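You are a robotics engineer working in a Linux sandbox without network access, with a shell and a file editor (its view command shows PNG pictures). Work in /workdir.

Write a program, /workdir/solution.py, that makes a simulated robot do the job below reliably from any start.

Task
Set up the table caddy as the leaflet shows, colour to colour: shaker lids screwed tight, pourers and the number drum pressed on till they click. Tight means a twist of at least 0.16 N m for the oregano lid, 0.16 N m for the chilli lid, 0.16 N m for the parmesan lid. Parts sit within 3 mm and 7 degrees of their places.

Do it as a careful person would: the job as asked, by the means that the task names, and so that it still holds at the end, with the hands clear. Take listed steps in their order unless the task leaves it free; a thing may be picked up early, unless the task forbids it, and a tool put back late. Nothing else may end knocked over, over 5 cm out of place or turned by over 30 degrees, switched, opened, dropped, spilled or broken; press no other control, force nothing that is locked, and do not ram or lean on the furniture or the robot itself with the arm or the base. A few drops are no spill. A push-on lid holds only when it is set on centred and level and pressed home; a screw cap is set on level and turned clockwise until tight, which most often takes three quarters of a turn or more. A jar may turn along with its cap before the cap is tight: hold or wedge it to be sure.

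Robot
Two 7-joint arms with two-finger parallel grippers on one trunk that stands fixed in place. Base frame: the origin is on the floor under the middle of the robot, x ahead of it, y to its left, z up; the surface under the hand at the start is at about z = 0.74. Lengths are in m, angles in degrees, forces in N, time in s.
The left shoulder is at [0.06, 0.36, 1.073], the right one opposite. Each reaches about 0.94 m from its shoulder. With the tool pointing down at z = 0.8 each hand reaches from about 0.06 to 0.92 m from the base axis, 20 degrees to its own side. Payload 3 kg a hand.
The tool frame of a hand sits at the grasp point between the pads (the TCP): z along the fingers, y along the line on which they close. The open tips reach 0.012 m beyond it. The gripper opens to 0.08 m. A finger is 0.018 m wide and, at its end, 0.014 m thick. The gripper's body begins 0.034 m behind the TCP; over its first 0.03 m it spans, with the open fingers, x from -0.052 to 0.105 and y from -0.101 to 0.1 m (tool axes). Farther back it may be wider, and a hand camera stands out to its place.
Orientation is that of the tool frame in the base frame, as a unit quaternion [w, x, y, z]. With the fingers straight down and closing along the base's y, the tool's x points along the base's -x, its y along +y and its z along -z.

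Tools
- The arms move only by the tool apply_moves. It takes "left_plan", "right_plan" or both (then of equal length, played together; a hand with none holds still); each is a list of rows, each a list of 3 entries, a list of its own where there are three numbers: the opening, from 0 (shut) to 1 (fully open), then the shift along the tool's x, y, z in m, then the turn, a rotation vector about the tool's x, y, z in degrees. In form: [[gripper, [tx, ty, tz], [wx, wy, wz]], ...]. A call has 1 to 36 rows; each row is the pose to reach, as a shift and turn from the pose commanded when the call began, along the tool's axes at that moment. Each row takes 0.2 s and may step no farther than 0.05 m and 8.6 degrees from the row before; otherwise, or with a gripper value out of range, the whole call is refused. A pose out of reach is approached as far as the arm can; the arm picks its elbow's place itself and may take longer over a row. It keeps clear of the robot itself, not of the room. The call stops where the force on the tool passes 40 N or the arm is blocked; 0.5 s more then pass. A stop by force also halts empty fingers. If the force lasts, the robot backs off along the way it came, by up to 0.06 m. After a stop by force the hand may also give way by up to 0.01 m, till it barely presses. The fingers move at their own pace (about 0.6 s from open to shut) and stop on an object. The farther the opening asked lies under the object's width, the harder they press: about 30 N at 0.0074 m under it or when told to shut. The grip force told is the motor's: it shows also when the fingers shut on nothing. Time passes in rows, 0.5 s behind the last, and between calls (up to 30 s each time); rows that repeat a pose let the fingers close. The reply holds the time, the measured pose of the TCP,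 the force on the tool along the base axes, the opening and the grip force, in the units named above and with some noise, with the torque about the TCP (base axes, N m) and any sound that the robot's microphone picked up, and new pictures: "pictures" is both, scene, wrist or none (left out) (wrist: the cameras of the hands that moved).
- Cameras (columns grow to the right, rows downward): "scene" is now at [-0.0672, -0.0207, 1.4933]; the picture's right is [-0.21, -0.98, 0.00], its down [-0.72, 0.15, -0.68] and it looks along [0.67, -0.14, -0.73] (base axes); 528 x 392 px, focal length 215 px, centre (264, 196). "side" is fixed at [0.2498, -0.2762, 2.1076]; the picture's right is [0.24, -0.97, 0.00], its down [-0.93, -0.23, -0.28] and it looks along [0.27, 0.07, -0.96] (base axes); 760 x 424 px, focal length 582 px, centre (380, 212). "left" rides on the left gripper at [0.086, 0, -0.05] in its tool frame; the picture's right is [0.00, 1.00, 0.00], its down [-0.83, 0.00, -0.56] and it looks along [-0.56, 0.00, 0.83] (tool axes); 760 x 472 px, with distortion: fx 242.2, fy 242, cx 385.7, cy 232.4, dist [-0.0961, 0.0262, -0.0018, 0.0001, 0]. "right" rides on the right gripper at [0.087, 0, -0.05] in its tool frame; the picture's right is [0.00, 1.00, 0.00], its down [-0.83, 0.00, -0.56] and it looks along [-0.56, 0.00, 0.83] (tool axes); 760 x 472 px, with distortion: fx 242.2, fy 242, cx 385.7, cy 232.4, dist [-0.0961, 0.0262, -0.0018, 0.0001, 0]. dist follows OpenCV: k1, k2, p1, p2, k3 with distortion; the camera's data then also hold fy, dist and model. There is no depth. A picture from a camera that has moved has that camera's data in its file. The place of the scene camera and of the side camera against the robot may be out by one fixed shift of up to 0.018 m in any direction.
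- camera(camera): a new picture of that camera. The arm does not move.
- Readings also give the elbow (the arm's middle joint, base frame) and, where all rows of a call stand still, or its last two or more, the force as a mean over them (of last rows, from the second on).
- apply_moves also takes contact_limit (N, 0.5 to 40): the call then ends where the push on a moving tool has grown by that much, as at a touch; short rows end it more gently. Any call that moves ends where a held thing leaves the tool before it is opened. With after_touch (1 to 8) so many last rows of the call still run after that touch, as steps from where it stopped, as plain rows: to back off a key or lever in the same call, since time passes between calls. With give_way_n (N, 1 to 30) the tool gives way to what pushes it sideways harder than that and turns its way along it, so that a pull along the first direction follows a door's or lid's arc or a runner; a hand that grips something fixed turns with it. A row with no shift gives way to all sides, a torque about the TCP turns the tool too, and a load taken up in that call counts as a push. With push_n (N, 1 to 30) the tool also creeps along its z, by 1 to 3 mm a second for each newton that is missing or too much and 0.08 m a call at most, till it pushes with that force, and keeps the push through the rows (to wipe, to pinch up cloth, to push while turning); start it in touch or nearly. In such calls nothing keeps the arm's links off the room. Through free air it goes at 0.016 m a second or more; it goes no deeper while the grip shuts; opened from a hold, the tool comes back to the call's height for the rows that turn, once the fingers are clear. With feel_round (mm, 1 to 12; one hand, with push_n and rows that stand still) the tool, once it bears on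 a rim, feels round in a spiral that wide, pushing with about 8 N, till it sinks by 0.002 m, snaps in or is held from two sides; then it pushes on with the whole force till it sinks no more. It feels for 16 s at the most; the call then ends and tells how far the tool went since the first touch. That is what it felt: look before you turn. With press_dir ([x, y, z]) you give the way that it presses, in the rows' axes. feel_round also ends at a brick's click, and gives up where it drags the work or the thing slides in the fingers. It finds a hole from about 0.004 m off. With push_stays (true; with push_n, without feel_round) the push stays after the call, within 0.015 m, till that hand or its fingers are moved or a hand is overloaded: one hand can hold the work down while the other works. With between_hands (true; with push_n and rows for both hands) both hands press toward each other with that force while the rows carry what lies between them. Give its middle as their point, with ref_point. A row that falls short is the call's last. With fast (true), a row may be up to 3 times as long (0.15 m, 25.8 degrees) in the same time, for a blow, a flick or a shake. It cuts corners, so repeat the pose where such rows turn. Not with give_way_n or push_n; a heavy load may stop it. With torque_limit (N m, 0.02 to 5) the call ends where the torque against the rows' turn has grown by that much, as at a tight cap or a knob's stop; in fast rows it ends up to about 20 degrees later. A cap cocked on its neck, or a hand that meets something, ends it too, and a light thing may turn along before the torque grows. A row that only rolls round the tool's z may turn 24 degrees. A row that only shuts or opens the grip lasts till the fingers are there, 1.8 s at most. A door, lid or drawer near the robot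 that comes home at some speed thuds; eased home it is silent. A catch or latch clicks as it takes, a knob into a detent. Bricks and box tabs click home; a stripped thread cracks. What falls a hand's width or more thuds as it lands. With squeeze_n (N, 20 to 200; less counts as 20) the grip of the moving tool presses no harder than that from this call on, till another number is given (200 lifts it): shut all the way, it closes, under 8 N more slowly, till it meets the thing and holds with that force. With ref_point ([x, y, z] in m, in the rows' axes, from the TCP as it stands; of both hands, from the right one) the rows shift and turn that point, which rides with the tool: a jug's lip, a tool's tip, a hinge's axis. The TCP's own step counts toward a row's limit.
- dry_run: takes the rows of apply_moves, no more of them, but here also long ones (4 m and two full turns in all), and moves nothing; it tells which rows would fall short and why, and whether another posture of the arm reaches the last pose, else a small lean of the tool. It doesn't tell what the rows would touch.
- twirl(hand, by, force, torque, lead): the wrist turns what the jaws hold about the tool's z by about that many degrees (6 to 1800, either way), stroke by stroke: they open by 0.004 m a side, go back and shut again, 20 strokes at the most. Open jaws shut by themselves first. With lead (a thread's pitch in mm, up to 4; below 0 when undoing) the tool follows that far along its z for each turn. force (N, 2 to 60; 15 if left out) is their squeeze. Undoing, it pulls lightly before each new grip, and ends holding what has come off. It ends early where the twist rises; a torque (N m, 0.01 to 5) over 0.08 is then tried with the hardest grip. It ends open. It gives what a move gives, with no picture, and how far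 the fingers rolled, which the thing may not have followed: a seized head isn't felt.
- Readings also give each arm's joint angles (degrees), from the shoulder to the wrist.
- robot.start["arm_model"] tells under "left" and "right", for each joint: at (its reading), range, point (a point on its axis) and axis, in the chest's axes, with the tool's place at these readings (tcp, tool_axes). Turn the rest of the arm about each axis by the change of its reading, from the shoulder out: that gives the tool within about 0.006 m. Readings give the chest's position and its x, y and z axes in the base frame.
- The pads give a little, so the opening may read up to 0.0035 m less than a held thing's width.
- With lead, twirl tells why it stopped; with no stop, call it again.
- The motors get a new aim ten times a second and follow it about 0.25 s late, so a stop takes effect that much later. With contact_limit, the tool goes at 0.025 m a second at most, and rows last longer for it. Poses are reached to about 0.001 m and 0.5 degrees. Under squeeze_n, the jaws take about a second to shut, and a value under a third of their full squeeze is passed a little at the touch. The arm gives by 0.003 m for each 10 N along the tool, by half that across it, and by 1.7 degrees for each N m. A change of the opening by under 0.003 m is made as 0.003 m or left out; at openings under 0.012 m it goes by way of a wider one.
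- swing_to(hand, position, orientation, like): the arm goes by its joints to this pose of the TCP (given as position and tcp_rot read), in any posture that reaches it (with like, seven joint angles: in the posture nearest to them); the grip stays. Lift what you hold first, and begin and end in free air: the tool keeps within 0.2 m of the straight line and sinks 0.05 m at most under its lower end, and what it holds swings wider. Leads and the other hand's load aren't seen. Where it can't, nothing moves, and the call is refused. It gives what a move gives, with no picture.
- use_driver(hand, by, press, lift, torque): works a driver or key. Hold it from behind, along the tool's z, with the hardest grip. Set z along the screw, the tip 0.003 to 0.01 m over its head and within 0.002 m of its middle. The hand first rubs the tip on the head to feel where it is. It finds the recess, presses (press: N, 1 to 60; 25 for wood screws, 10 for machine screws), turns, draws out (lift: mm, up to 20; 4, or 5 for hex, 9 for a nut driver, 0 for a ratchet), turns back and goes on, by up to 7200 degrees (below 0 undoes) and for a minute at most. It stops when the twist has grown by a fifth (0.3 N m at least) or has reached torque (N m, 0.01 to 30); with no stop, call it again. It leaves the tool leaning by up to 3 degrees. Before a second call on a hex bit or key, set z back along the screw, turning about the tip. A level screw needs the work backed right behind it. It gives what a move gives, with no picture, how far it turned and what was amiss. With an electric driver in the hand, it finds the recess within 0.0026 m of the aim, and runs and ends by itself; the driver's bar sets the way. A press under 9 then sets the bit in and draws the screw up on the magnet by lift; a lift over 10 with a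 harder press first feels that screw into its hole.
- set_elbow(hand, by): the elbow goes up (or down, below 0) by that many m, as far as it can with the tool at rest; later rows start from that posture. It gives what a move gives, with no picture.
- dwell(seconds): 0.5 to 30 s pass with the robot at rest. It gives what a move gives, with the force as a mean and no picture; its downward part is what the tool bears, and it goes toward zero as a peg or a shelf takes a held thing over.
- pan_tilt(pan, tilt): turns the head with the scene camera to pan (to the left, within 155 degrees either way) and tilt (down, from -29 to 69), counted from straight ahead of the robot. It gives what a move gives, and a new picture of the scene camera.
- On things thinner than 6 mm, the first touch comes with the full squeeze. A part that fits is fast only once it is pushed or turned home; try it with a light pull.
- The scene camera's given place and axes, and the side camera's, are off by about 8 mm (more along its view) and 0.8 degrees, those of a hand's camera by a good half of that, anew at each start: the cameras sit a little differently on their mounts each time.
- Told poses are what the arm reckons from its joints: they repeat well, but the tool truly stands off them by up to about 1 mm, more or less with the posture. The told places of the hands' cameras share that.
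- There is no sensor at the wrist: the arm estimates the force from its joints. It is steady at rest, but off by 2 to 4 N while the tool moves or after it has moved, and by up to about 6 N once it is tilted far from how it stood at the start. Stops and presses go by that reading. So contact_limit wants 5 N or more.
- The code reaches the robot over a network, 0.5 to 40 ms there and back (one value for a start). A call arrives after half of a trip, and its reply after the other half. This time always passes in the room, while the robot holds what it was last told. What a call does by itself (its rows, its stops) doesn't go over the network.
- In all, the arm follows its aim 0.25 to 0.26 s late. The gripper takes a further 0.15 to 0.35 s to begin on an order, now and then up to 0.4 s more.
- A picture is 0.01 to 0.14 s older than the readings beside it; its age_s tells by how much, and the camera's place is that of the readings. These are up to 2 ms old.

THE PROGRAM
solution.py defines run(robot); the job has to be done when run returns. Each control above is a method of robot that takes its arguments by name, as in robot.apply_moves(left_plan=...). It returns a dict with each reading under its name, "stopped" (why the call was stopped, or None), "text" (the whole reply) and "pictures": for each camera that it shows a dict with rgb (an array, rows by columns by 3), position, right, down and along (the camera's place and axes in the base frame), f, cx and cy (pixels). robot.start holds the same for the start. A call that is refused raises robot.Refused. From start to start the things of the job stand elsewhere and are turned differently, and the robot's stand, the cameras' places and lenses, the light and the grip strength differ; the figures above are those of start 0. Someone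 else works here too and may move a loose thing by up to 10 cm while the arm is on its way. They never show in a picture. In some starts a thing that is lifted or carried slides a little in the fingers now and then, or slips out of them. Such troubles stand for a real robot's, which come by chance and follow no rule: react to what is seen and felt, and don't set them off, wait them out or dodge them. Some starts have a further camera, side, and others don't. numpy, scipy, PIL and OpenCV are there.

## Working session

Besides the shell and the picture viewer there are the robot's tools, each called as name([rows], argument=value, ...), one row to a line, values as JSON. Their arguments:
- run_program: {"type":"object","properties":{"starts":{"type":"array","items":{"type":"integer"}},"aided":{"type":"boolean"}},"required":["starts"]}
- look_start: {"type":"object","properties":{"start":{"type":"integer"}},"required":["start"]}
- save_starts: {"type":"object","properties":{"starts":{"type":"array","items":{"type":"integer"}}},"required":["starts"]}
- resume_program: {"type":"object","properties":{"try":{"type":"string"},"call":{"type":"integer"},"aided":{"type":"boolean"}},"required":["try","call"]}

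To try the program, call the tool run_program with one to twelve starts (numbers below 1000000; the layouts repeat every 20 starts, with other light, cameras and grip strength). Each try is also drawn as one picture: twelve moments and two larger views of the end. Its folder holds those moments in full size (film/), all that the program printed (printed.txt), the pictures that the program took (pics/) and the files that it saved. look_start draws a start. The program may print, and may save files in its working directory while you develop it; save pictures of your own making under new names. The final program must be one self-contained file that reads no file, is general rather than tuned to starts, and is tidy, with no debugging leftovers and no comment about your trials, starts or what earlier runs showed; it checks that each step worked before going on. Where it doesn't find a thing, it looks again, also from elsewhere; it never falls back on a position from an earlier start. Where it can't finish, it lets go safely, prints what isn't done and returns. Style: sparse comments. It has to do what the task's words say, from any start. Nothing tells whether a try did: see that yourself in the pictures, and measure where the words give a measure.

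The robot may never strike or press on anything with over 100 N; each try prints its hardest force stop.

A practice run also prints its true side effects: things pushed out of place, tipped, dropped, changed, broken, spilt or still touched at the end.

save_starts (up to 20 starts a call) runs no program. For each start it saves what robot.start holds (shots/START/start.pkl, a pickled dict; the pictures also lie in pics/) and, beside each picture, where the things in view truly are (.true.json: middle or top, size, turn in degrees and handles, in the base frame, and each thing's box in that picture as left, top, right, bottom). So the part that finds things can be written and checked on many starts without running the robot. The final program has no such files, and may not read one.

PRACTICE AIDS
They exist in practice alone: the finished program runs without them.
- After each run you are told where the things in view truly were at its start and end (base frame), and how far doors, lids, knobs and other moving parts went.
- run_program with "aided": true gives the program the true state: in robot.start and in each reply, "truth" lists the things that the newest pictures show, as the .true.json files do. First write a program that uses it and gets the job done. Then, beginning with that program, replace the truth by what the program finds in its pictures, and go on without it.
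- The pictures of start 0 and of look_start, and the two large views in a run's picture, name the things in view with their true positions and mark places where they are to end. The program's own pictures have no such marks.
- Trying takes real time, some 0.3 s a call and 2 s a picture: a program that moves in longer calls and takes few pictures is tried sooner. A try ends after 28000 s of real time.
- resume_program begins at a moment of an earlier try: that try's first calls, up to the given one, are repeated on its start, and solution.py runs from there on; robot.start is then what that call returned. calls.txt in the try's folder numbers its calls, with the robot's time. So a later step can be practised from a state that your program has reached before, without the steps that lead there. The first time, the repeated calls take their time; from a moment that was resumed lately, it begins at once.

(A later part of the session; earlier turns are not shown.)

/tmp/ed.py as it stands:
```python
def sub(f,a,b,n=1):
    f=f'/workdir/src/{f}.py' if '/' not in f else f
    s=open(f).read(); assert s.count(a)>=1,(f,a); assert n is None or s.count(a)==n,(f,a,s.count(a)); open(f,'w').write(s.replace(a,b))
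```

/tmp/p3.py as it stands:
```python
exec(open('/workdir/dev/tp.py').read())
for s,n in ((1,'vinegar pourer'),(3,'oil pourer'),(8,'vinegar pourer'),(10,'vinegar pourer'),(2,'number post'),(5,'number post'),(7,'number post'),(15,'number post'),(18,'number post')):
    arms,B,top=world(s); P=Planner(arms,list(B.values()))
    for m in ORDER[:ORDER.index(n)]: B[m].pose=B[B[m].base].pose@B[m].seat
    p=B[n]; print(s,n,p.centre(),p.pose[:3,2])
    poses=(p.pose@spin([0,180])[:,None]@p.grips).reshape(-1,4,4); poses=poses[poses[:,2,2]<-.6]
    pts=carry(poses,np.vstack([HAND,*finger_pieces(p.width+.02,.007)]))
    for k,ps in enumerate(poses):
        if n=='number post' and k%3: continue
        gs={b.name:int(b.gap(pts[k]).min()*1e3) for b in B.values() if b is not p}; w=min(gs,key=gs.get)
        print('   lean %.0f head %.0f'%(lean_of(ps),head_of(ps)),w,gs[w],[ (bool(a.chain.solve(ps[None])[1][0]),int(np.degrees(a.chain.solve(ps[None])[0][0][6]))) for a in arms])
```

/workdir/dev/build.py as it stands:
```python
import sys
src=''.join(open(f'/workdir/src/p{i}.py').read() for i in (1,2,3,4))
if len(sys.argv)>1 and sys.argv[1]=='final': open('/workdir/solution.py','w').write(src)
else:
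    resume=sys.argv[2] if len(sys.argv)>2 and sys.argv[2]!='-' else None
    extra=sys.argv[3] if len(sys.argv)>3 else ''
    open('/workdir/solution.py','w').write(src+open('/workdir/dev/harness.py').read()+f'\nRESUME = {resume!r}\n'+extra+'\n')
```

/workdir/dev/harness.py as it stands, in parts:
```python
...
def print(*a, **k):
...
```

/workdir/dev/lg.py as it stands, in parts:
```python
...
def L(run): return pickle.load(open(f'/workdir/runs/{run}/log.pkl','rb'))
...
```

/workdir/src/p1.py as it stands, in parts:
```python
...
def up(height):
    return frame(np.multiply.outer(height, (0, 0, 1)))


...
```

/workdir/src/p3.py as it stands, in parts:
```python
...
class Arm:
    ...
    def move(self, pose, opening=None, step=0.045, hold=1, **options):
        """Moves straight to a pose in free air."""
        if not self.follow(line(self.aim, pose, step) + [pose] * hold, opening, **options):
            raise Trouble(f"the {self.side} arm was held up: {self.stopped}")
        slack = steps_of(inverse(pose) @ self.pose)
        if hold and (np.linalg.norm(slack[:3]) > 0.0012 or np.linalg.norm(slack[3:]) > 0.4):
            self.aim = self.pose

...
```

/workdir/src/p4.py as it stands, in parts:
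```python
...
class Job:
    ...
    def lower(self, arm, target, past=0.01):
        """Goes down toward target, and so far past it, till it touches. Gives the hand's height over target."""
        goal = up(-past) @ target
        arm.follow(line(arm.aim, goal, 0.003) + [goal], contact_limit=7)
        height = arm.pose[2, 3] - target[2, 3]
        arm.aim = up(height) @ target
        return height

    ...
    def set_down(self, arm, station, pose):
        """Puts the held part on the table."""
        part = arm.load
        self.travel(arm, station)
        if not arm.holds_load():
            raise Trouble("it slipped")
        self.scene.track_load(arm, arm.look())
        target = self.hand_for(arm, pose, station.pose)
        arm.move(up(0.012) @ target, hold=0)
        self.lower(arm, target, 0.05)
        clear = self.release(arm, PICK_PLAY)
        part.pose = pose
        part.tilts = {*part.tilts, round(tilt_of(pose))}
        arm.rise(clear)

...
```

View /workdir/v/a.png

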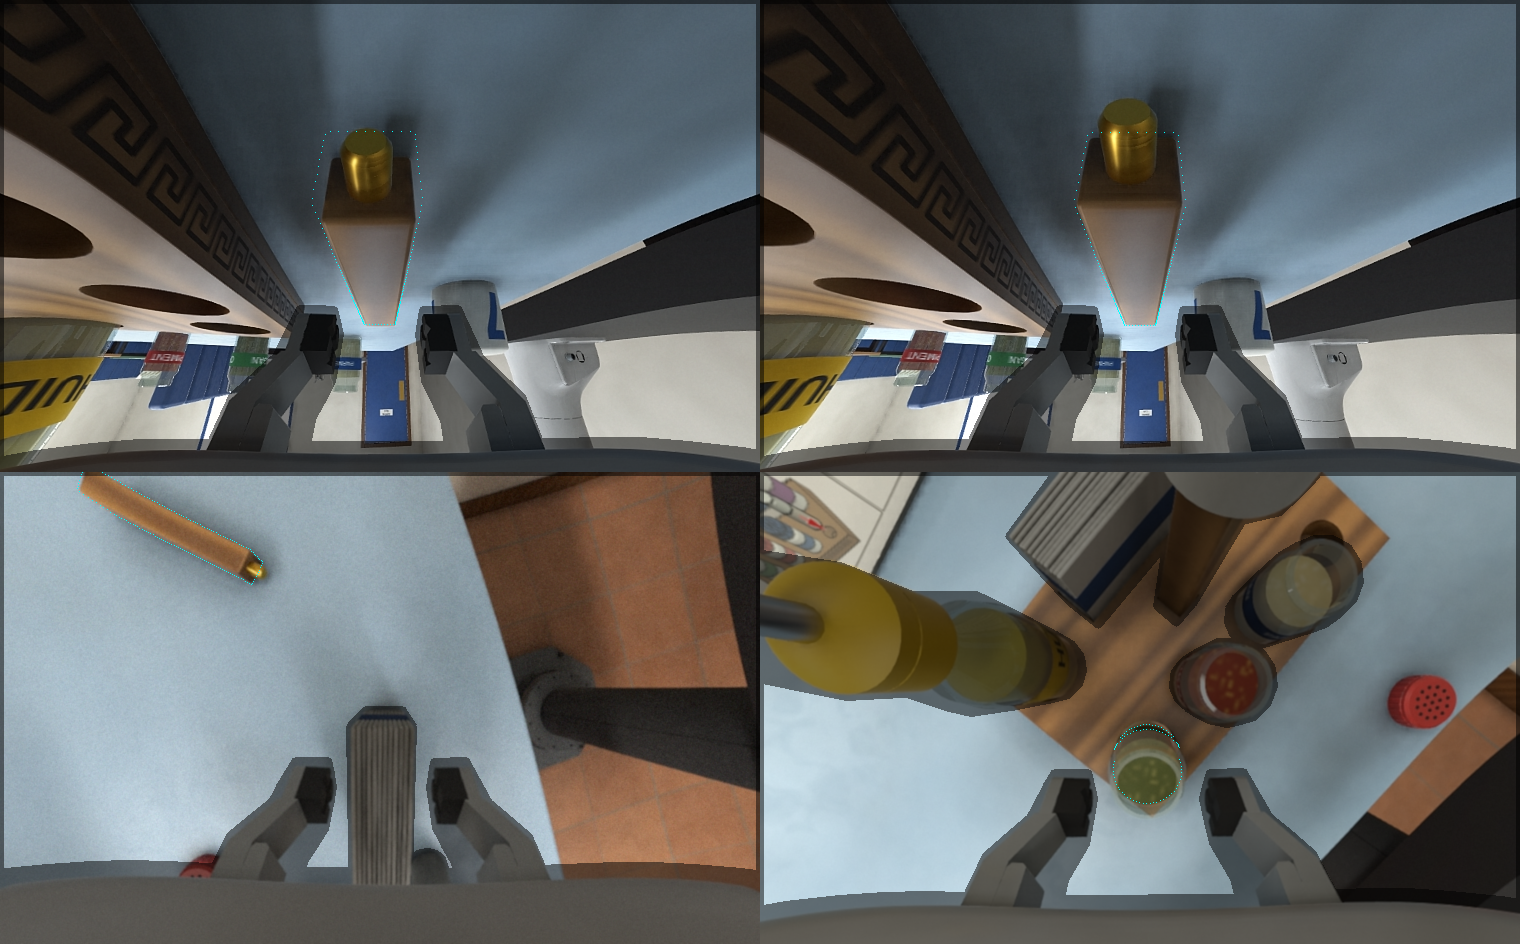

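```bash
cd /workdir && cat > /tmp/e.py <<'EOF'
exec(open('/tmp/ed.py').read())
sub('p4','''        arm.move(up(0.012) @ target, hold=0)
        self.lower(arm, target, 0.05)
''','''        arm.move(up(0.04) @ target, hold=0)
        self.lower(arm, target, 0.05)
''')
EOF
python3 /tmp/e.py; grep -n "def route" -A42 src/p3.py; cat > dev/x_slips.py <<'EOF'
exec(open('/workdir/dev/lg.py').read().split("if len(sys.argv)>3")[0])
import re
for f in sorted(glob.glob('/workdir/runs/0[123]*/dev.txt')):
    run=f.split('/')[-2]
    for l in open(f):
        m=re.match(r'\[(\d+) .*PRINT ([^:]*): (.*(left the tool|slipped))',l)
        if not m: continue
        n=int(m[1]); log=[e for e in L(run)['log'] if n-3<=e[0]<=n+22]
        e=[e for e in log if e[0]==n][0]; h=e[2].get('hand') or e[2].get('camera') or ('left' if 'left_plan' in e[2] else 'right')
        T=[t for x in log if x[0]>=n for t in x[3].get('truth',[]) if t['name']==m[2]]
        print(run,m[2],e[1],f"z {e[3][h+'_position'][2]:.2f} w {e[3][h+'_gripper_width']:.3f}",np.round(e[3][h+'_position'][:2],2),'->',T and (T[-1]['centre'],T[-1]['tilt']))
EOF
python3 dev/x_slips.py
```

```text
505:    def route(self, arm, start, end, load=None, grasp=None, above=0.06):
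506-        """A lift straight up from start, then the stations up to one at least so far above end; or None."""
507-        ends = np.array([start.pose, end.pose])
508-        lowest = carry(ends, self.outline_of(arm, load, grasp))[..., 2].min(1) - TABLE
509-        for slack, splits, floor in product((0.02, 0.007), range(3), FLOORS):
510-            lifts = np.maximum(floor - lowest, (0, above))
511-            poses = up(lifts) @ ends
512-            joints, reached = arm.chain.solve(poses, np.array([start.joints, end.joints]))
513-            if reached.all() and all(self.passable(arm, one, one, load, grasp, slack) for one in joints):
514-                stations = self.bridge(arm, *map(Station, poses, joints), load, grasp, slack, splits)
515-                if stations:
516-                    return lifts[0], stations
517-        return None
518-
519-    def detour(self, arm, end, above):
520-        """A route for an empty hand by way of an easy posture; or None."""
521-        spots = (0.5, 0.2 * arm.sign, 1.1), (*arm.pose[:2, 3], 1.05), (0.4, 0, 1.1)
522-        poses = (frame(spots)[:, None] @ tool(np.arange(0, 360, 45), 0)).reshape(-1, 4, 4)
523-        joints, reached = arm.chain.solve(poses)
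524-        for k in np.argsort(np.maximum(abs(joints - arm.joints), abs(joints - end.joints)).max(1)):
525-            via = Station(poses[k], joints[k])
526-            second = reached[k] and self.route(arm, via, end, above=above)
527-            first = second and second[0] < 0.003 and self.route(arm, arm.station, via, above=0)
528-            if first:
529-                return first[0], first[1] + second[1]
530-        return None
020_start23 number drum apply_moves z 0.92 w 0.000 [0.66 0.19] -> ([0.7, -0.001, 0.899], 0)
021_start30 toothpick dispenser swing_to z 0.97 w 0.000 [ 0.66 -0.13] -> ([0.674, -0.2, 0.756], 90)
023_start30 oil cruet apply_moves z 0.97 w 0.000 [0.8  0.42] -> ([0.736, 0.114, 0.842], 0)
026_start44 vinegar cruet apply_moves z 0.97 w 0.000 [ 0.46 -0.4 ] -> ([0.463, -0.399, 0.805], 0)
026_start44 vinegar cruet apply_moves z 1.00 w 0.000 [ 0.46 -0.4 ] -> ([0.536, 0.091, 0.843], 0)
026_start48 vinegar cruet apply_moves z 1.03 w 0.000 [0.69 0.02] -> ([0.703, 0.02, 0.974], 0)
026_start56 chilli shaker apply_moves z 0.96 w 0.003 [0.66 0.19] -> ([0.531, 0.019, 0.932], 90)
026_start56 chilli lid swing_to z 0.92 w 0.004 [ 0.69 -0.21] -> ([0.702, -0.107, 0.844], 180)
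026_start56 toothpick dispenser apply_moves z 0.93 w 0.000 [ 0.78 -0.33] -> []
027_start56 toothpick dispenser apply_moves z 0.94 w 0.000 [ 0.78 -0.33] -> ([0.49, 0.06, 0.776], 0)
028_start45 number post swing_to z 0.92 w 0.000 [ 0.48 -0.08] -> ([0.39, 0.121, 0.98], 0)
028_start52 vinegar cruet apply_moves z 0.98 w 0.000 [ 0.71 -0.07] -> ([0.599, -0.048, 0.843], 0)
031_start102 oil cruet apply_moves z 0.97 w 0.000 [0.79 0.07] -> ([0.589, -0.144, 0.975], 0)
031_start110 number drum apply_moves z 0.94 w 0.000 [0.5  0.34] -> ([0.669, 0.033, 0.922], 179)
031_start114 vinegar cruet apply_moves z 0.98 w 0.000 [ 0.41 -0.35] -> ([0.604, -0.25, 0.843], 0)
033_start126 chilli shaker swing_to z 1.01 w 0.036 [ 0.53 -0.07] -> ([0.477, 0.233, 0.778], 0)
033_start129 number drum apply_moves z 0.91 w 0.000 [0.53 0.34] -> ([0.675, 0.037, 0.922], 0)
033_start129 oregano shaker apply_moves z 0.85 w 0.036 [0.77 0.09] -> ([0.469, -0.055, 0.778], 0)
033_start131 table caddy apply_moves z 0.89 w 0.000 [0.52 0.16] -> ([0.701, 0.047, 0.753], 0)
033_start131 vinegar cruet apply_moves z 0.97 w 0.000 [ 0.71 -0.28] -> ([0.641, 0.156, 0.975], 0)
```

```bash
cd /workdir && python3 dev/build.py dev
```

```text
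(no output)
```

run_program(starts=[134,135,136,137,138,139,140,141,142,143,144,145], aided=true)

```text
start 134: the program ran to its end; ended at 706 s after 485 calls; force stops 0; side effects: none; picture: runs/034_start134/film.png
truly, at the start (base frame, m): table caddy middle [0.558, -0.152, 0.753], turned -91.0 degrees; oil cruet middle [0.764, -0.076, 0.805], turned 107.0 degrees; vinegar cruet middle [0.414, -0.349, 0.805], turned 175.0 degrees; oregano shaker middle [0.474, 0.03, 0.778], turned -85.0 degrees; chilli shaker middle [0.774, 0.09, 0.778], turned 167.0 degrees; parmesan shaker middle [0.664, 0.031, 0.778], turned 91.0 degrees; toothpick dispenser middle [0.689, -0.213, 0.776], turned -86.0 degrees; napkin bundle middle [0.614, -0.525, 0.782], turned -27.0 degrees; number post middle [0.425, -0.203, 0.75], turned 78.0 degrees; oil pourer middle [0.478, 0.209, 0.755], turned -102.0 degrees; vinegar pourer middle [0.761, -0.362, 0.755], turned -129.0 degrees; oregano lid middle [0.59, -0.354, 0.748], turned -83.0 degrees; chilli lid middle [0.49, -0.497, 0.748], turned -118.0 degrees; parmesan lid middle [0.686, -0.35, 0.748], turned -121.0 degrees; number drum middle [0.453, 0.122, 0.76], turned 29.0 degrees
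truly, at the end (base frame, m): table caddy middle [0.559, -0.153, 0.753], turned -91.0 degrees; oil cruet middle [0.609, -0.055, 0.813], turned 116.0 degrees; vinegar cruet middle [0.606, -0.252, 0.813], turned 174.0 degrees; oregano shaker middle [0.513, -0.053, 0.786], turned -152.0 degrees; chilli shaker middle [0.513, -0.119, 0.786], turned 75.0 degrees; parmesan shaker middle [0.512, -0.185, 0.786], turned 72.0 degrees; toothpick dispenser middle [0.509, -0.251, 0.784], turned 174.0 degrees; napkin bundle middle [0.616, -0.154, 0.79], turned 89.0 degrees; number post middle [0.566, -0.153, 0.819], turned -1.0 degrees; oil pourer middle [0.609, -0.055, 0.891], turned 90.0 degrees; vinegar pourer middle [0.606, -0.252, 0.891], turned -90.0 degrees; oregano lid middle [0.513, -0.053, 0.821], turned -30.0 degrees; chilli lid middle [0.513, -0.119, 0.821], turned 20.0 degrees; parmesan lid middle [0.512, -0.185, 0.821], turned -41.0 degrees; number drum middle [0.566, -0.153, 0.898], turned -1.0 degrees
The caddy is set up.

start 135: the program ran to its end; ended at 187 s after 140 calls; force stops 1, the hardest at 40 N; side effects: none; picture: runs/034_start135/film.png
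truly, at the start (base frame, m): table caddy middle [0.586, -0.061, 0.753], turned -78.0 degrees; oil cruet middle [0.749, 0.012, 0.805], turned -143.0 degrees; vinegar cruet middle [0.447, -0.261, 0.805], turned 70.0 degrees; oregano shaker middle [0.795, 0.129, 0.778], turned 7.0 degrees; chilli shaker middle [0.646, 0.267, 0.778], turned 81.0 degrees; parmesan shaker middle [0.759, 0.23, 0.778], turned -45.0 degrees; toothpick dispenser middle [0.396, -0.069, 0.776], turned -91.0 degrees; napkin bundle middle [0.712, -0.471, 0.782], turned 32.0 degrees; number post middle [0.44, -0.008, 0.75], turned 91.0 degrees; oil pourer middle [0.543, 0.12, 0.755], turned 1.0 degrees; vinegar pourer middle [0.774, -0.161, 0.755], turned 145.0 degrees; oregano lid middle [0.564, -0.298, 0.748], turned -145.0 degrees; chilli lid middle [0.421, -0.18, 0.748], turned -39.0 degrees; parmesan lid middle [0.515, -0.39, 0.748], turned -22.0 degrees; number drum middle [0.389, -0.015, 0.76], turned -91.0 degrees
truly, at the end (base frame, m): table caddy middle [0.586, -0.061, 0.753], turned -78.0 degrees; oil cruet middle [0.612, 0.046, 0.813], turned -131.0 degrees; vinegar cruet middle [0.657, -0.16, 0.817], turned 90.0 degrees; oregano shaker middle [0.795, 0.129, 0.778], turned 7.0 degrees; chilli shaker middle [0.646, 0.267, 0.778], turned 81.0 degrees; parmesan shaker middle [0.759, 0.23, 0.778], turned -45.0 degrees; toothpick dispenser middle [0.396, -0.069, 0.776], turned -91.0 degrees; napkin bundle middle [0.68, -0.472, 0.782], turned 50.0 degrees; number post middle [0.44, -0.008, 0.75], turned 91.0 degrees; oil pourer middle [0.612, 0.046, 0.891], turned 62.0 degrees; vinegar pourer middle [0.662, -0.178, 0.892], turned -60.0 degrees; oregano lid middle [0.564, -0.298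, 0.748], turned -145.0 degrees; chilli lid middle [0.421, -0.18, 0.748], turned -39.0 degrees; parmesan lid middle [0.515, -0.39, 0.748], turned -22.0 degrees; number drum middle [0.389, -0.015, 0.76], turned -91.0 degrees
aker: no clear route
chilli shaker: no clear route
chilli shaker: no clear route
chilli shaker: no clear route
chilli shaker: no clear route
chilli shaker: no clear route
chilli shaker: no clear route
chilli shaker: no clear route
chilli shaker: no clear route
chilli shaker: no clear route
chilli shaker: things keep turning up elsewhere
parmesan shaker: no clear route
parmesan shaker: no clear route
parmesan shaker: no clear route
parmesan shaker: no clear route
parmesan shaker: no clear route
parmesan shaker: no clear route
parmesan shaker: no clear route
parmesan shaker: no clear route
parmesan shaker: no clear route
parmesan shaker: no clear route
parmesan shaker: no clear route
parmesan shaker: no clear route
parmesan shaker: no clear route
parmesan shaker: no clear route
parmesan shaker: things keep turning up elsewhere
oregano shaker: no clear route
oregano shaker: no clear route
oregano shaker: no clear route
oregano shaker: no clear route
oregano shaker: no clear route
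oregano shaker: no clear route
oregano shaker: no clear route
oregano shaker: no clear route
oregano shaker: no clear route
oregano shaker: no clear route
oregano shaker: no clear route
oregano shaker: no clear route
oregano shaker: no clear route
oregano shaker: no clear route
oregano shaker: things keep turning up elsewhere
toothpick dispenser: no clear route
toothpick dispenser: no clear route
toothpick dispenser: no clear route
toothpick dispenser: no clear route
toothpick dispenser: no clear route
toothpick dispenser: no clear route
toothpick dispenser: no clear route
toothpick dispenser: no clear route
toothpick dispenser: no clear route
toothpick dispenser: no clear route
toothpick dispenser: no clear route
toothpick dispenser: no clear route
toothpick dispenser: no clear route
toothpick dispenser: no clear route
toothpick dispenser: things keep turning up elsewhere
table caddy: no clear route
table caddy: no clear route
table caddy: no clear route
table caddy: no clear route
table caddy: no clear route
table caddy: no clear route
table caddy: no clear route
table caddy: no clear route
table caddy: no clear route
table caddy: no clear route
table caddy: no clear route
table caddy: no clear route
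table caddy: no clear route
table caddy: no clear route
table caddy: things keep turning up elsewhere
right arm: no clear route
Not done: napkin bundle, number post, number drum, chilli shaker, parmesan shaker, oregano shaker, chilli lid, parmesan lid, oregano lid, toothpick dispenser

start 136: the program ran to its end; ended at 911 s after 625 calls; force stops 0; side effects: none; picture: runs/034_start136/film.png
truly, at the start (base frame, m): table caddy middle [0.717, -0.052, 0.753], turned 87.0 degrees; oil cruet middle [0.765, 0.168, 0.805], turned 102.0 degrees; vinegar cruet middle [0.865, -0.235, 0.805], turned 57.0 degrees; oregano shaker middle [0.61, 0.207, 0.778], turned 109.0 degrees; chilli shaker middle [0.717, 0.244, 0.778], turned 110.0 degrees; parmesan shaker middle [0.612, 0.132, 0.778], turned -152.0 degrees; toothpick dispenser middle [0.782, -0.327, 0.776], turned -168.0 degrees; napkin bundle middle [0.608, -0.325, 0.782], turned -91.0 degrees; number post middle [0.56, -0.007, 0.75], turned 59.0 degrees; oil pourer middle [0.79, 0.271, 0.755], turned 78.0 degrees; vinegar pourer middle [0.732, -0.256, 0.755], turned -50.0 degrees; oregano lid middle [0.541, -0.139, 0.748], turned -175.0 degrees; chilli lid middle [0.615, -0.463, 0.748], turned -26.0 degrees; parmesan lid middle [0.515, 0.209, 0.748], turned -39.0 degrees; number drum middle [0.629, 0.346, 0.76], turned -2.0 degrees
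truly, at the end (base frame, m): table caddy middle [0.68, -0.049, 0.753], turned 64.0 degrees; oil cruet middle [0.594, -0.116, 0.813], turned 75.0 degrees; vinegar cruet middle [0.681, 0.06, 0.813], turned 81.0 degrees; oregano shaker middle [0.679, -0.158, 0.786], turned 84.0 degrees; chilli shaker middle [0.708, -0.099, 0.786], turned 152.0 degrees; parmesan shaker middle [0.738, -0.04, 0.786], turned -4.0 degrees; toothpick dispenser middle [0.767, 0.017, 0.784], turned -114.0 degrees; napkin bundle middle [0.629, -0.024, 0.79], turned -116.0 degrees; number post middle [0.675, -0.046, 0.819], turned -116.0 degrees; oil pourer middle [0.594, -0.116, 0.891], turned 64.0 degrees; vinegar pourer middle [0.681, 0.06, 0.891], turned -67.0 degrees; oregano lid middle [0.679, -0.158, 0.821], turned -10.0 degrees; chilli lid middle [0.708, -0.099, 0.821], turned 156.0 degrees; parmesan lid middle [0.738, -0.04, 0.821], turned 98.0 degrees; number drum middle [0.675, -0.046, 0.898], turned -28.0 degrees
The caddy is set up.

start 137: the program ran to its end; ended at 717 s after 507 calls; force stops 0; side effects: none; picture: runs/034_start137/film.png
truly, at the start (base frame, m): table caddy middle [0.567, -0.004, 0.753], turned -89.0 degrees; oil cruet middle [0.374, 0.181, 0.805], turned 171.0 degrees; vinegar cruet middle [0.506, -0.287, 0.805], turned 72.0 degrees; oregano shaker middle [0.658, 0.226, 0.778], turned -39.0 degrees; chilli shaker middle [0.489, 0.279, 0.778], turned -77.0 degrees; parmesan shaker middle [0.354, 0.25, 0.778], turned -93.0 degrees; toothpick dispenser middle [0.458, -0.183, 0.776], turned 10.0 degrees; napkin bundle middle [0.717, -0.156, 0.782], turned 81.0 degrees; number post middle [0.395, 0.049, 0.75], turned 88.0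 degrees; oil pourer middle [0.707, 0.1, 0.755], turned -36.0 degrees; vinegar pourer middle [0.482, -0.384, 0.755], turned 133.0 degrees; oregano lid middle [0.658, -0.296, 0.748], turned 89.0 degrees; chilli lid middle [0.361, -0.244, 0.748], turned -44.0 degrees; parmesan lid middle [0.376, -0.098, 0.748], turned 17.0 degrees; number drum middle [0.622, 0.342, 0.76], turned 177.0 degrees; leaflet middle [0.902, -0.108, 0.873], turned -84.0 degrees
truly, at the end (base frame, m): table caddy middle [0.569, -0.003, 0.753], turned -89.0 degrees; oil cruet middle [0.617, 0.095, 0.813], turned 151.0 degrees; vinegar cruet middle [0.618, -0.101, 0.813], turned 93.0 degrees; oregano shaker middle [0.519, 0.095, 0.786], turned -104.0 degrees; chilli shaker middle [0.52, 0.03, 0.786], turned -177.0 degrees; parmesan shaker middle [0.522, -0.036, 0.786], turned 176.0 degrees; toothpick dispenser middle [0.521, -0.101, 0.784], turned 20.0 degrees; napkin bundle middle [0.625, -0.002, 0.79], turned -89.0 degrees; number post middle [0.575, -0.003, 0.819], turned 1.0 degrees; oil pourer middle [0.617, 0.095, 0.891], turned 42.0 degrees; vinegar pourer middle [0.618, -0.101, 0.891], turned -70.0 degrees; oregano lid middle [0.519, 0.095, 0.821], turned -126.0 degrees; chilli lid middle [0.52, 0.03, 0.821], turned 69.0 degrees; parmesan lid middle [0.522, -0.036, 0.821], turned -64.0 degrees; number drum middle [0.575, -0.003, 0.898], turned 148.0 degrees
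The caddy is set up.

start 138: the program ran to its end; ended at 713 s after 509 calls; force stops 0; side effects: none; picture: runs/034_start138/film.png
truly, at the start (base frame, m): table caddy middle [0.593, -0.097, 0.753], turned 85.0 degrees; oil cruet middle [0.764, -0.134, 0.805], turned -89.0 degrees; vinegar cruet middle [0.773, -0.041, 0.805], turned -150.0 degrees; oregano shaker middle [0.612, 0.216, 0.778], turned 173.0 degrees; chilli shaker middle [0.554, 0.146, 0.778], turned -68.0 degrees; parmesan shaker middle [0.7, 0.195, 0.778], turned 17.0 degrees; toothpick dispenser middle [0.467, -0.442, 0.776], turned -162.0 degrees; napkin bundle middle [0.51, -0.356, 0.782], turned 160.0 degrees; number post middle [0.42, -0.044, 0.75], turned 115.0 degrees; oil pourer middle [0.542, 0.29, 0.755], turned 142.0 degrees; vinegar pourer middle [0.591, -0.461, 0.755], turned -69.0 degrees; oregano lid middle [0.44, -0.261, 0.748], turned -35.0 degrees; chilli lid middle [0.775, -0.218, 0.748], turned 155.0 degrees; parmesan lid middle [0.409, -0.169, 0.748], turned -73.0 degrees; number drum middle [0.795, 0.074, 0.76], turned -154.0 degrees
truly, at the end (base frame, m): table caddy middle [0.598, -0.095, 0.753], turned 85.0 degrees; oil cruet middle [0.543, -0.19, 0.813], turned -83.0 degrees; vinegar cruet middle [0.559, 0.006, 0.813], turned -135.0 degrees; oregano shaker middle [0.638, -0.196, 0.786], turned 173.0 degrees; chilli shaker middle [0.643, -0.131, 0.786], turned -73.0 degrees; parmesan shaker middle [0.648, -0.065, 0.786], turned -45.0 degrees; toothpick dispenser middle [0.654, -0.001, 0.784], turned -106.0 degrees; napkin bundle middle [0.542, -0.091, 0.79], turned -94.0 degrees; number post middle [0.592, -0.095, 0.819], turned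 175.0 degrees; oil pourer middle [0.543, -0.19, 0.891], turned -165.0 degrees; vinegar pourer middle [0.559, 0.006, 0.891], turned -53.0 degrees; oregano lid middle [0.638, -0.196, 0.821], turned 75.0 degrees; chilli lid middle [0.643, -0.131, 0.821], turned -3.0 degrees; parmesan lid middle [0.648, -0.065, 0.821], turned -6.0 degrees; number drum middle [0.592, -0.095, 0.898], turned -168.0 degrees
The caddy is set up.

start 139: the program ran to its end; ended at 722 s after 494 calls; force stops 0; side effects: none; picture: runs/034_start139/film.png
truly, at the start (base frame, m): table caddy middle [0.538, -0.02, 0.753], turned 9.0 degrees; oil cruet middle [0.514, 0.248, 0.805], turned 167.0 degrees; vinegar cruet middle [0.484, -0.266, 0.805], turned -129.0 degrees; oregano shaker middle [0.624, 0.269, 0.778], turned -152.0 degrees; chilli shaker middle [0.583, 0.16, 0.778], turned -149.0 degrees; parmesan shaker middle [0.435, 0.177, 0.778], turned -22.0 degrees; toothpick dispenser middle [0.575, -0.228, 0.776], turned -169.0 degrees; napkin bundle middle [0.458, -0.419, 0.782], turned 93.0 degrees; number post middle [0.342, 0.03, 0.75], turned 77.0 degrees; oil pourer middle [0.451, 0.34, 0.755], turned -115.0 degrees; vinegar pourer middle [0.721, -0.282, 0.755], turned 178.0 degrees; oregano lid middle [0.428, -0.183, 0.748], turned 22.0 degrees; chilli lid middle [0.357, -0.275, 0.748], turned -28.0 degrees; parmesan lid middle [0.277, -0.278, 0.748], turned 100.0 degrees; number drum middle [0.277, 0.171, 0.76], turned 88.0 degrees; leaflet middle [0.843, -0.028, 0.873], turned -92.0 degrees
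truly, at the end (base frame, m): table caddy middle [0.541, -0.021, 0.753], turned 10.0 degrees; oil cruet middle [0.436, 0.009, 0.813], turned 137.0 degrees; vinegar cruet middle [0.629, 0.044, 0.813], turned -109.0 degrees; oregano shaker middle [0.454, -0.084, 0.786], turned 150.0 degrees; chilli shaker middle [0.518, -0.073, 0.786], turned 34.0 degrees; parmesan shaker middle [0.582, -0.061, 0.786], turned -97.0 degrees; toothpick dispenser middle [0.646, -0.052, 0.784], turned -160.0 degrees; napkin bundle middle [0.532, 0.034, 0.79], turned -170.0 degrees; number post middle [0.54, -0.015, 0.819], turned 100.0 degrees; oil pourer middle [0.436, 0.009, 0.891], turned 92.0 degrees; vinegar pourer middle [0.629, 0.044, 0.891], turned -70.0 degrees; oregano lid middle [0.454, -0.084, 0.821], turned 103.0 degrees; chilli lid middle [0.518, -0.073, 0.821], turned -29.0 degrees; parmesan lid middle [0.582, -0.061, 0.821], turned 145.0 degrees; number drum middle [0.54, -0.015, 0.898], turned 58.0 degrees
The caddy is set up.

start 140: the program ran to its end; ended at 692 s after 490 calls; force stops 0; side effects: none; picture: runs/034_start140/film.png
truly, at the start (base frame, m): table caddy middle [0.584, -0.183, 0.753], turned -99.0 degrees; oil cruet middle [0.568, 0.109, 0.805], turned 157.0 degrees; vinegar cruet middle [0.793, -0.301, 0.805], turned -23.0 degrees; oregano shaker middle [0.685, 0.039, 0.778], turned -34.0 degrees; chilli shaker middle [0.765, 0.007, 0.778], turned 69.0 degrees; parmesan shaker middle [0.434, 0.059, 0.778], turned -84.0 degrees; toothpick dispenser middle [0.749, -0.122, 0.776], turned -136.0 degrees; napkin bundle middle [0.456, -0.532, 0.782], turned -94.0 degrees; number post middle [0.437, -0.089, 0.75], turned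 85.0 degrees; oil pourer middle [0.681, 0.172, 0.755], turned 168.0 degrees; vinegar pourer middle [0.389, -0.374, 0.755], turned -28.0 degrees; oregano lid middle [0.565, -0.465, 0.748], turned 34.0 degrees; chilli lid middle [0.81, -0.468, 0.748], turned -29.0 degrees; parmesan lid middle [0.427, -0.21, 0.748], turned -134.0 degrees; number drum middle [0.441, 0.19, 0.76], turned 125.0 degrees; leaflet middle [0.935, -0.03, 0.873], turned -85.0 degrees
truly, at the end (base frame, m): table caddy middle [0.587, -0.184, 0.753], turned -99.0 degrees; oil cruet middle [0.65, -0.094, 0.813], turned 139.0 degrees; vinegar cruet middle [0.619, -0.289, 0.813], turned -22.0 degrees; oregano shaker middle [0.553, -0.08, 0.786], turned -77.0 degrees; chilli shaker middle [0.545, -0.144, 0.786], turned -56.0 degrees; parmesan shaker middle [0.534, -0.209, 0.786], turned -157.0 degrees; toothpick dispenser middle [0.525, -0.273, 0.784], turned 125.0 degrees; napkin bundle middle [0.642, -0.193, 0.79], turned -99.0 degrees; number post middle [0.592, -0.185, 0.819], turned -9.0 degrees; oil pourer middle [0.65, -0.094, 0.891], turned -49.0 degrees; vinegar pourer middle [0.619, -0.289, 0.891], turned -22.0 degrees; oregano lid middle [0.553, -0.08, 0.821], turned -149.0 degrees; chilli lid middle [0.545, -0.144, 0.821], turned 112.0 degrees; parmesan lid middle [0.534, -0.209, 0.821], turned 63.0 degrees; number drum middle [0.592, -0.185, 0.898], turned 86.0 degrees
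The caddy is set up.

start 141: the program ran to its end; ended at 725 s after 517 calls; force stops 0; side effects: none; picture: runs/034_start141/film.png
truly, at the start (base frame, m): table caddy middle [0.691, -0.016, 0.753], turned -94.0 degrees; oil cruet middle [0.76, 0.252, 0.805], turned -129.0 degrees; vinegar cruet middle [0.593, -0.23, 0.805], turned 88.0 degrees; oregano shaker middle [0.646, 0.226, 0.778], turned 115.0 degrees; chilli shaker middle [0.549, 0.158, 0.778], turned 154.0 degrees; parmesan shaker middle [0.434, 0.033, 0.778], turned 175.0 degrees; toothpick dispenser middle [0.72, -0.414, 0.776], turned -97.0 degrees; napkin bundle middle [0.736, -0.317, 0.782], turned -87.0 degrees; number post middle [0.527, -0.089, 0.75], turned 78.0 degrees; oil pourer middle [0.731, 0.351, 0.755], turned 144.0 degrees; vinegar pourer middle [0.639, -0.331, 0.755], turned -83.0 degrees; oregano lid middle [0.437, -0.116, 0.748], turned -113.0 degrees; chilli lid middle [0.671, -0.49, 0.748], turned -98.0 degrees; parmesan lid middle [0.476, -0.222, 0.748], turned 132.0 degrees; number drum middle [0.466, 0.297, 0.76], turned 61.0 degrees
truly, at the end (base frame, m): table caddy middle [0.694, -0.016, 0.753], turned -94.0 degrees; oil cruet middle [0.75, 0.077, 0.813], turned -143.0 degrees; vinegar cruet middle [0.734, -0.118, 0.813], turned 104.0 degrees; oregano shaker middle [0.653, 0.085, 0.786], turned 26.0 degrees; chilli shaker middle [0.648, 0.021, 0.786], turned 48.0 degrees; parmesan shaker middle [0.644, -0.045, 0.786], turned 15.0 degrees; toothpick dispenser middle [0.637, -0.11, 0.784], turned -71.0 degrees; napkin bundle middle [0.749, -0.021, 0.79], turned -95.0 degrees; number post middle [0.7, -0.016, 0.819], turned -4.0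 degrees; oil pourer middle [0.75, 0.077, 0.891], turned -46.0 degrees; vinegar pourer middle [0.734, -0.118, 0.891], turned -83.0 degrees; oregano lid middle [0.653, 0.085, 0.821], turned 18.0 degrees; chilli lid middle [0.648, 0.021, 0.821], turned -33.0 degrees; parmesan lid middle [0.644, -0.045, 0.821], turned -95.0 degrees; number drum middle [0.7, -0.016, 0.898], turned 26.0 degrees
The caddy is set up.

start 142: the program ran to its end; ended at 704 s after 497 calls; force stops 0; side effects: none; picture: runs/034_start142/film.png
truly, at the start (base frame, m): table caddy middle [0.596, -0.037, 0.753], turned 111.0 degrees; oil cruet middle [0.791, 0.073, 0.805], turned -140.0 degrees; vinegar cruet middle [0.46, -0.314, 0.805], turned -82.0 degrees; oregano shaker middle [0.48, 0.235, 0.778], turned 19.0 degrees; chilli shaker middle [0.563, 0.248, 0.778], turned 159.0 degrees; parmesan shaker middle [0.366, -0.037, 0.778], turned 132.0 degrees; toothpick dispenser middle [0.604, -0.246, 0.776], turned 169.0 degrees; napkin bundle middle [0.628, -0.38, 0.782], turned -91.0 degrees; number post middle [0.428, 0.022, 0.75], turned 95.0 degrees; oil pourer middle [0.71, 0.298, 0.755], turned 130.0 degrees; vinegar pourer middle [0.721, -0.369, 0.755], turned 3.0 degrees; oregano lid middle [0.674, -0.28, 0.748], turned -71.0 degrees; chilli lid middle [0.534, -0.381, 0.748], turned -142.0 degrees; parmesan lid middle [0.421, -0.133, 0.748], turned 27.0 degrees; number drum middle [0.443, 0.365, 0.76], turned 67.0 degrees
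truly, at the end (base frame, m): table caddy middle [0.6, -0.037, 0.753], turned 111.0 degrees; oil cruet middle [0.591, -0.146, 0.813], turned -169.0 degrees; vinegar cruet middle [0.52, 0.037, 0.813], turned -81.0 degrees; oregano shaker middle [0.68, -0.11, 0.786], turned -44.0 degrees; chilli shaker middle [0.656, -0.05, 0.786], turned 139.0 degrees; parmesan shaker middle [0.633, 0.012, 0.786], turned 141.0 degrees; toothpick dispenser middle [0.609, 0.072, 0.784], turned -120.0 degrees; napkin bundle middle [0.547, -0.057, 0.79], turned -69.0 degrees; number post middle [0.594, -0.04, 0.819], turned -159.0 degrees; oil pourer middle [0.591, -0.146, 0.891], turned 81.0 degrees; vinegar pourer middle [0.52, 0.037, 0.891], turned -18.0 degrees; oregano lid middle [0.68, -0.11, 0.821], turned 75.0 degrees; chilli lid middle [0.656, -0.05, 0.821], turned -12.0 degrees; parmesan lid middle [0.633, 0.012, 0.821], turned 116.0 degrees; number drum middle [0.594, -0.04, 0.898], turned 39.0 degrees
The caddy is set up.

start 143: the program ran to its end; ended at 714 s after 489 calls; force stops 0; side effects: none; picture: runs/034_start143/film.png
truly, at the start (base frame, m): table caddy middle [0.694, 0.0, 0.753], turned -87.0 degrees; oil cruet middle [0.84, 0.263, 0.805], turned -175.0 degrees; vinegar cruet middle [0.845, -0.048, 0.805], turned 82.0 degrees; oregano shaker middle [0.905, 0.171, 0.778], turned 34.0 degrees; chilli shaker middle [0.563, 0.339, 0.778], turned -138.0 degrees; parmesan shaker middle [0.546, 0.126, 0.778], turned -172.0 degrees; toothpick dispenser middle [0.561, -0.051, 0.776], turned -52.0 degrees; napkin bundle middle [0.864, -0.451, 0.782], turned 151.0 degrees; number post middle [0.489, -0.071, 0.75], turned 85.0 degrees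; oil pourer middle [0.545, 0.197, 0.755], turned 142.0 degrees; vinegar pourer middle [0.714, -0.322, 0.755], turned 123.0 degrees; oregano lid middle [0.523, -0.432, 0.748], turned -170.0 degrees; chilli lid middle [0.662, -0.197, 0.748], turned 127.0 degrees; parmesan lid middle [0.747, -0.232, 0.748], turned -22.0 degrees; number drum middle [0.664, 0.186, 0.76], turned 140.0 degrees
truly, at the end (base frame, m): table caddy middle [0.697, 0.001, 0.753], turned -87.0 degrees; oil cruet middle [0.741, 0.101, 0.813], turned 168.0 degrees; vinegar cruet middle [0.75, -0.094, 0.813], turned 85.0 degrees; oregano shaker middle [0.643, 0.096, 0.786], turned -38.0 degrees; chilli shaker middle [0.646, 0.032, 0.786], turned 119.0 degrees; parmesan shaker middle [0.65, -0.035, 0.786], turned 116.0 degrees; toothpick dispenser middle [0.653, -0.1, 0.784], turned -59.0 degrees; napkin bundle middle [0.752, 0.004, 0.79], turned 93.0 degrees; number post middle [0.703, 0.001, 0.819], turned 3.0 degrees; oil pourer middle [0.741, 0.101, 0.891], turned -108.0 degrees; vinegar pourer middle [0.75, -0.094, 0.891], turned -77.0 degrees; oregano lid middle [0.643, 0.096, 0.821], turned -12.0 degrees; chilli lid middle [0.646, 0.032, 0.821], turned -126.0 degrees; parmesan lid middle [0.65, -0.035, 0.821], turned 116.0 degrees; number drum middle [0.703, 0.001, 0.898], turned 122.0 degrees
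The caddy is set up.

start 144: the program ran to its end; ended at 732 s after 514 calls; force stops 0; side effects: none; picture: runs/034_start144/film.png
truly, at the start (base frame, m): table caddy middle [0.589, -0.005, 0.753], turned 93.0 degrees; oil cruet middle [0.585, 0.243, 0.805], turned -132.0 degrees; vinegar cruet middle [0.457, -0.401, 0.805], turned 163.0 degrees; oregano shaker middle [0.406, 0.064, 0.778], turned -74.0 degrees; chilli shaker middle [0.392, 0.137, 0.778], turned 161.0 degrees; parmesan shaker middle [0.397, 0.212, 0.778], turned -14.0 degrees; toothpick dispenser middle [0.701, -0.332, 0.776], turned 164.0 degrees; napkin bundle middle [0.527, -0.504, 0.782], turned -22.0 degrees; number post middle [0.358, -0.068, 0.75], turned 106.0 degrees; oil pourer middle [0.496, 0.19, 0.755], turned 59.0 degrees; vinegar pourer middle [0.574, -0.352, 0.755], turned -41.0 degrees; oregano lid middle [0.371, -0.224, 0.748], turned -71.0 degrees; chilli lid middle [0.455, -0.277, 0.748], turned -35.0 degrees; parmesan lid middle [0.371, -0.348, 0.748], turned -2.0 degrees; number drum middle [0.296, 0.209, 0.76], turned -32.0 degrees; leaflet middle [0.85, -0.075, 0.873], turned -82.0 degrees
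truly, at the end (base frame, m): table caddy middle [0.593, -0.004, 0.753], turned 93.0 degrees; oil cruet middle [0.551, -0.104, 0.813], turned -159.0 degrees; vinegar cruet middle [0.541, 0.091, 0.813], turned 176.0 degrees; oregano shaker middle [0.646, -0.099, 0.786], turned -106.0 degrees; chilli shaker middle [0.642, -0.034, 0.786], turned 134.0 degrees; parmesan shaker middle [0.64, 0.032, 0.786], turned -79.0 degrees; toothpick dispenser middle [0.637, 0.097, 0.784], turned -143.0 degrees; napkin bundle middle [0.537, -0.007, 0.79], turned 93.0 degrees; number post middle [0.588, -0.004, 0.819], turned -177.0 degrees; oil pourer middle [0.551, -0.104, 0.891], turned 83.0 degrees; vinegar pourer middle [0.541, 0.091, 0.891], turned -69.0 degrees; oregano lid middle [0.646, -0.099, 0.821], turned 67.0 degrees; chilli lid middle [0.642, -0.034, 0.821], turned 98.0 degrees; parmesan lid middle [0.64, 0.032, 0.821], turned 93.0 degrees; number drum middle [0.588, -0.004, 0.898], turned -70.0 degrees
The caddy is set up.

start 145: the program ran to its end; ended at 738 s after 512 calls; force stops 0; side effects: none; picture: runs/034_start145/film.png
truly, at the start (base frame, m): table caddy middle [0.6, -0.1, 0.753], turned -90.0 degrees; oil cruet middle [0.411, 0.092, 0.805], turned 127.0 degrees; vinegar cruet middle [0.738, -0.119, 0.805], turned 178.0 degrees; oregano shaker middle [0.608, 0.201, 0.778], turned -86.0 degrees; chilli shaker middle [0.69, 0.121, 0.778], turned -55.0 degrees; parmesan shaker middle [0.479, 0.237, 0.778], turned -146.0 degrees; toothpick dispenser middle [0.445, -0.213, 0.776], turned -156.0 degrees; napkin bundle middle [0.564, -0.374, 0.782], turned 123.0 degrees; number post middle [0.469, -0.068, 0.75], turned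 99.0 degrees; oil pourer middle [0.612, 0.096, 0.755], turned 50.0 degrees; vinegar pourer middle [0.464, -0.396, 0.755], turned 157.0 degrees; oregano lid middle [0.727, -0.378, 0.748], turned -16.0 degrees; chilli lid middle [0.828, -0.453, 0.748], turned 55.0 degrees; parmesan lid middle [0.73, -0.302, 0.748], turned 13.0 degrees; number drum middle [0.407, -0.021, 0.76], turned 101.0 degrees
truly, at the end (base frame, m): table caddy middle [0.602, -0.101, 0.753], turned -90.0 degrees; oil cruet middle [0.651, -0.003, 0.813], turned 107.0 degrees; vinegar cruet middle [0.65, -0.198, 0.813], turned 168.0 degrees; oregano shaker middle [0.554, -0.002, 0.786], turned -154.0 degrees; chilli shaker middle [0.554, -0.069, 0.786], turned -149.0 degrees; parmesan shaker middle [0.555, -0.134, 0.786], turned 105.0 degrees; toothpick dispenser middle [0.553, -0.2, 0.784], turned 154.0 degrees; napkin bundle middle [0.659, -0.101, 0.79], turned 90.0 degrees; number post middle [0.608, -0.101, 0.819], turned 0.0 degrees; oil pourer middle [0.651, -0.003, 0.891], turned 70.0 degrees; vinegar pourer middle [0.65, -0.198, 0.891], turned -91.0 degrees; oregano lid middle [0.554, -0.002, 0.821], turned 115.0 degrees; chilli lid middle [0.554, -0.069, 0.821], turned 101.0 degrees; parmesan lid middle [0.555, -0.134, 0.821], turned 105.0 degrees; number drum middle [0.608, -0.101, 0.898], turned 81.0 degrees
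The caddy is set up.
```

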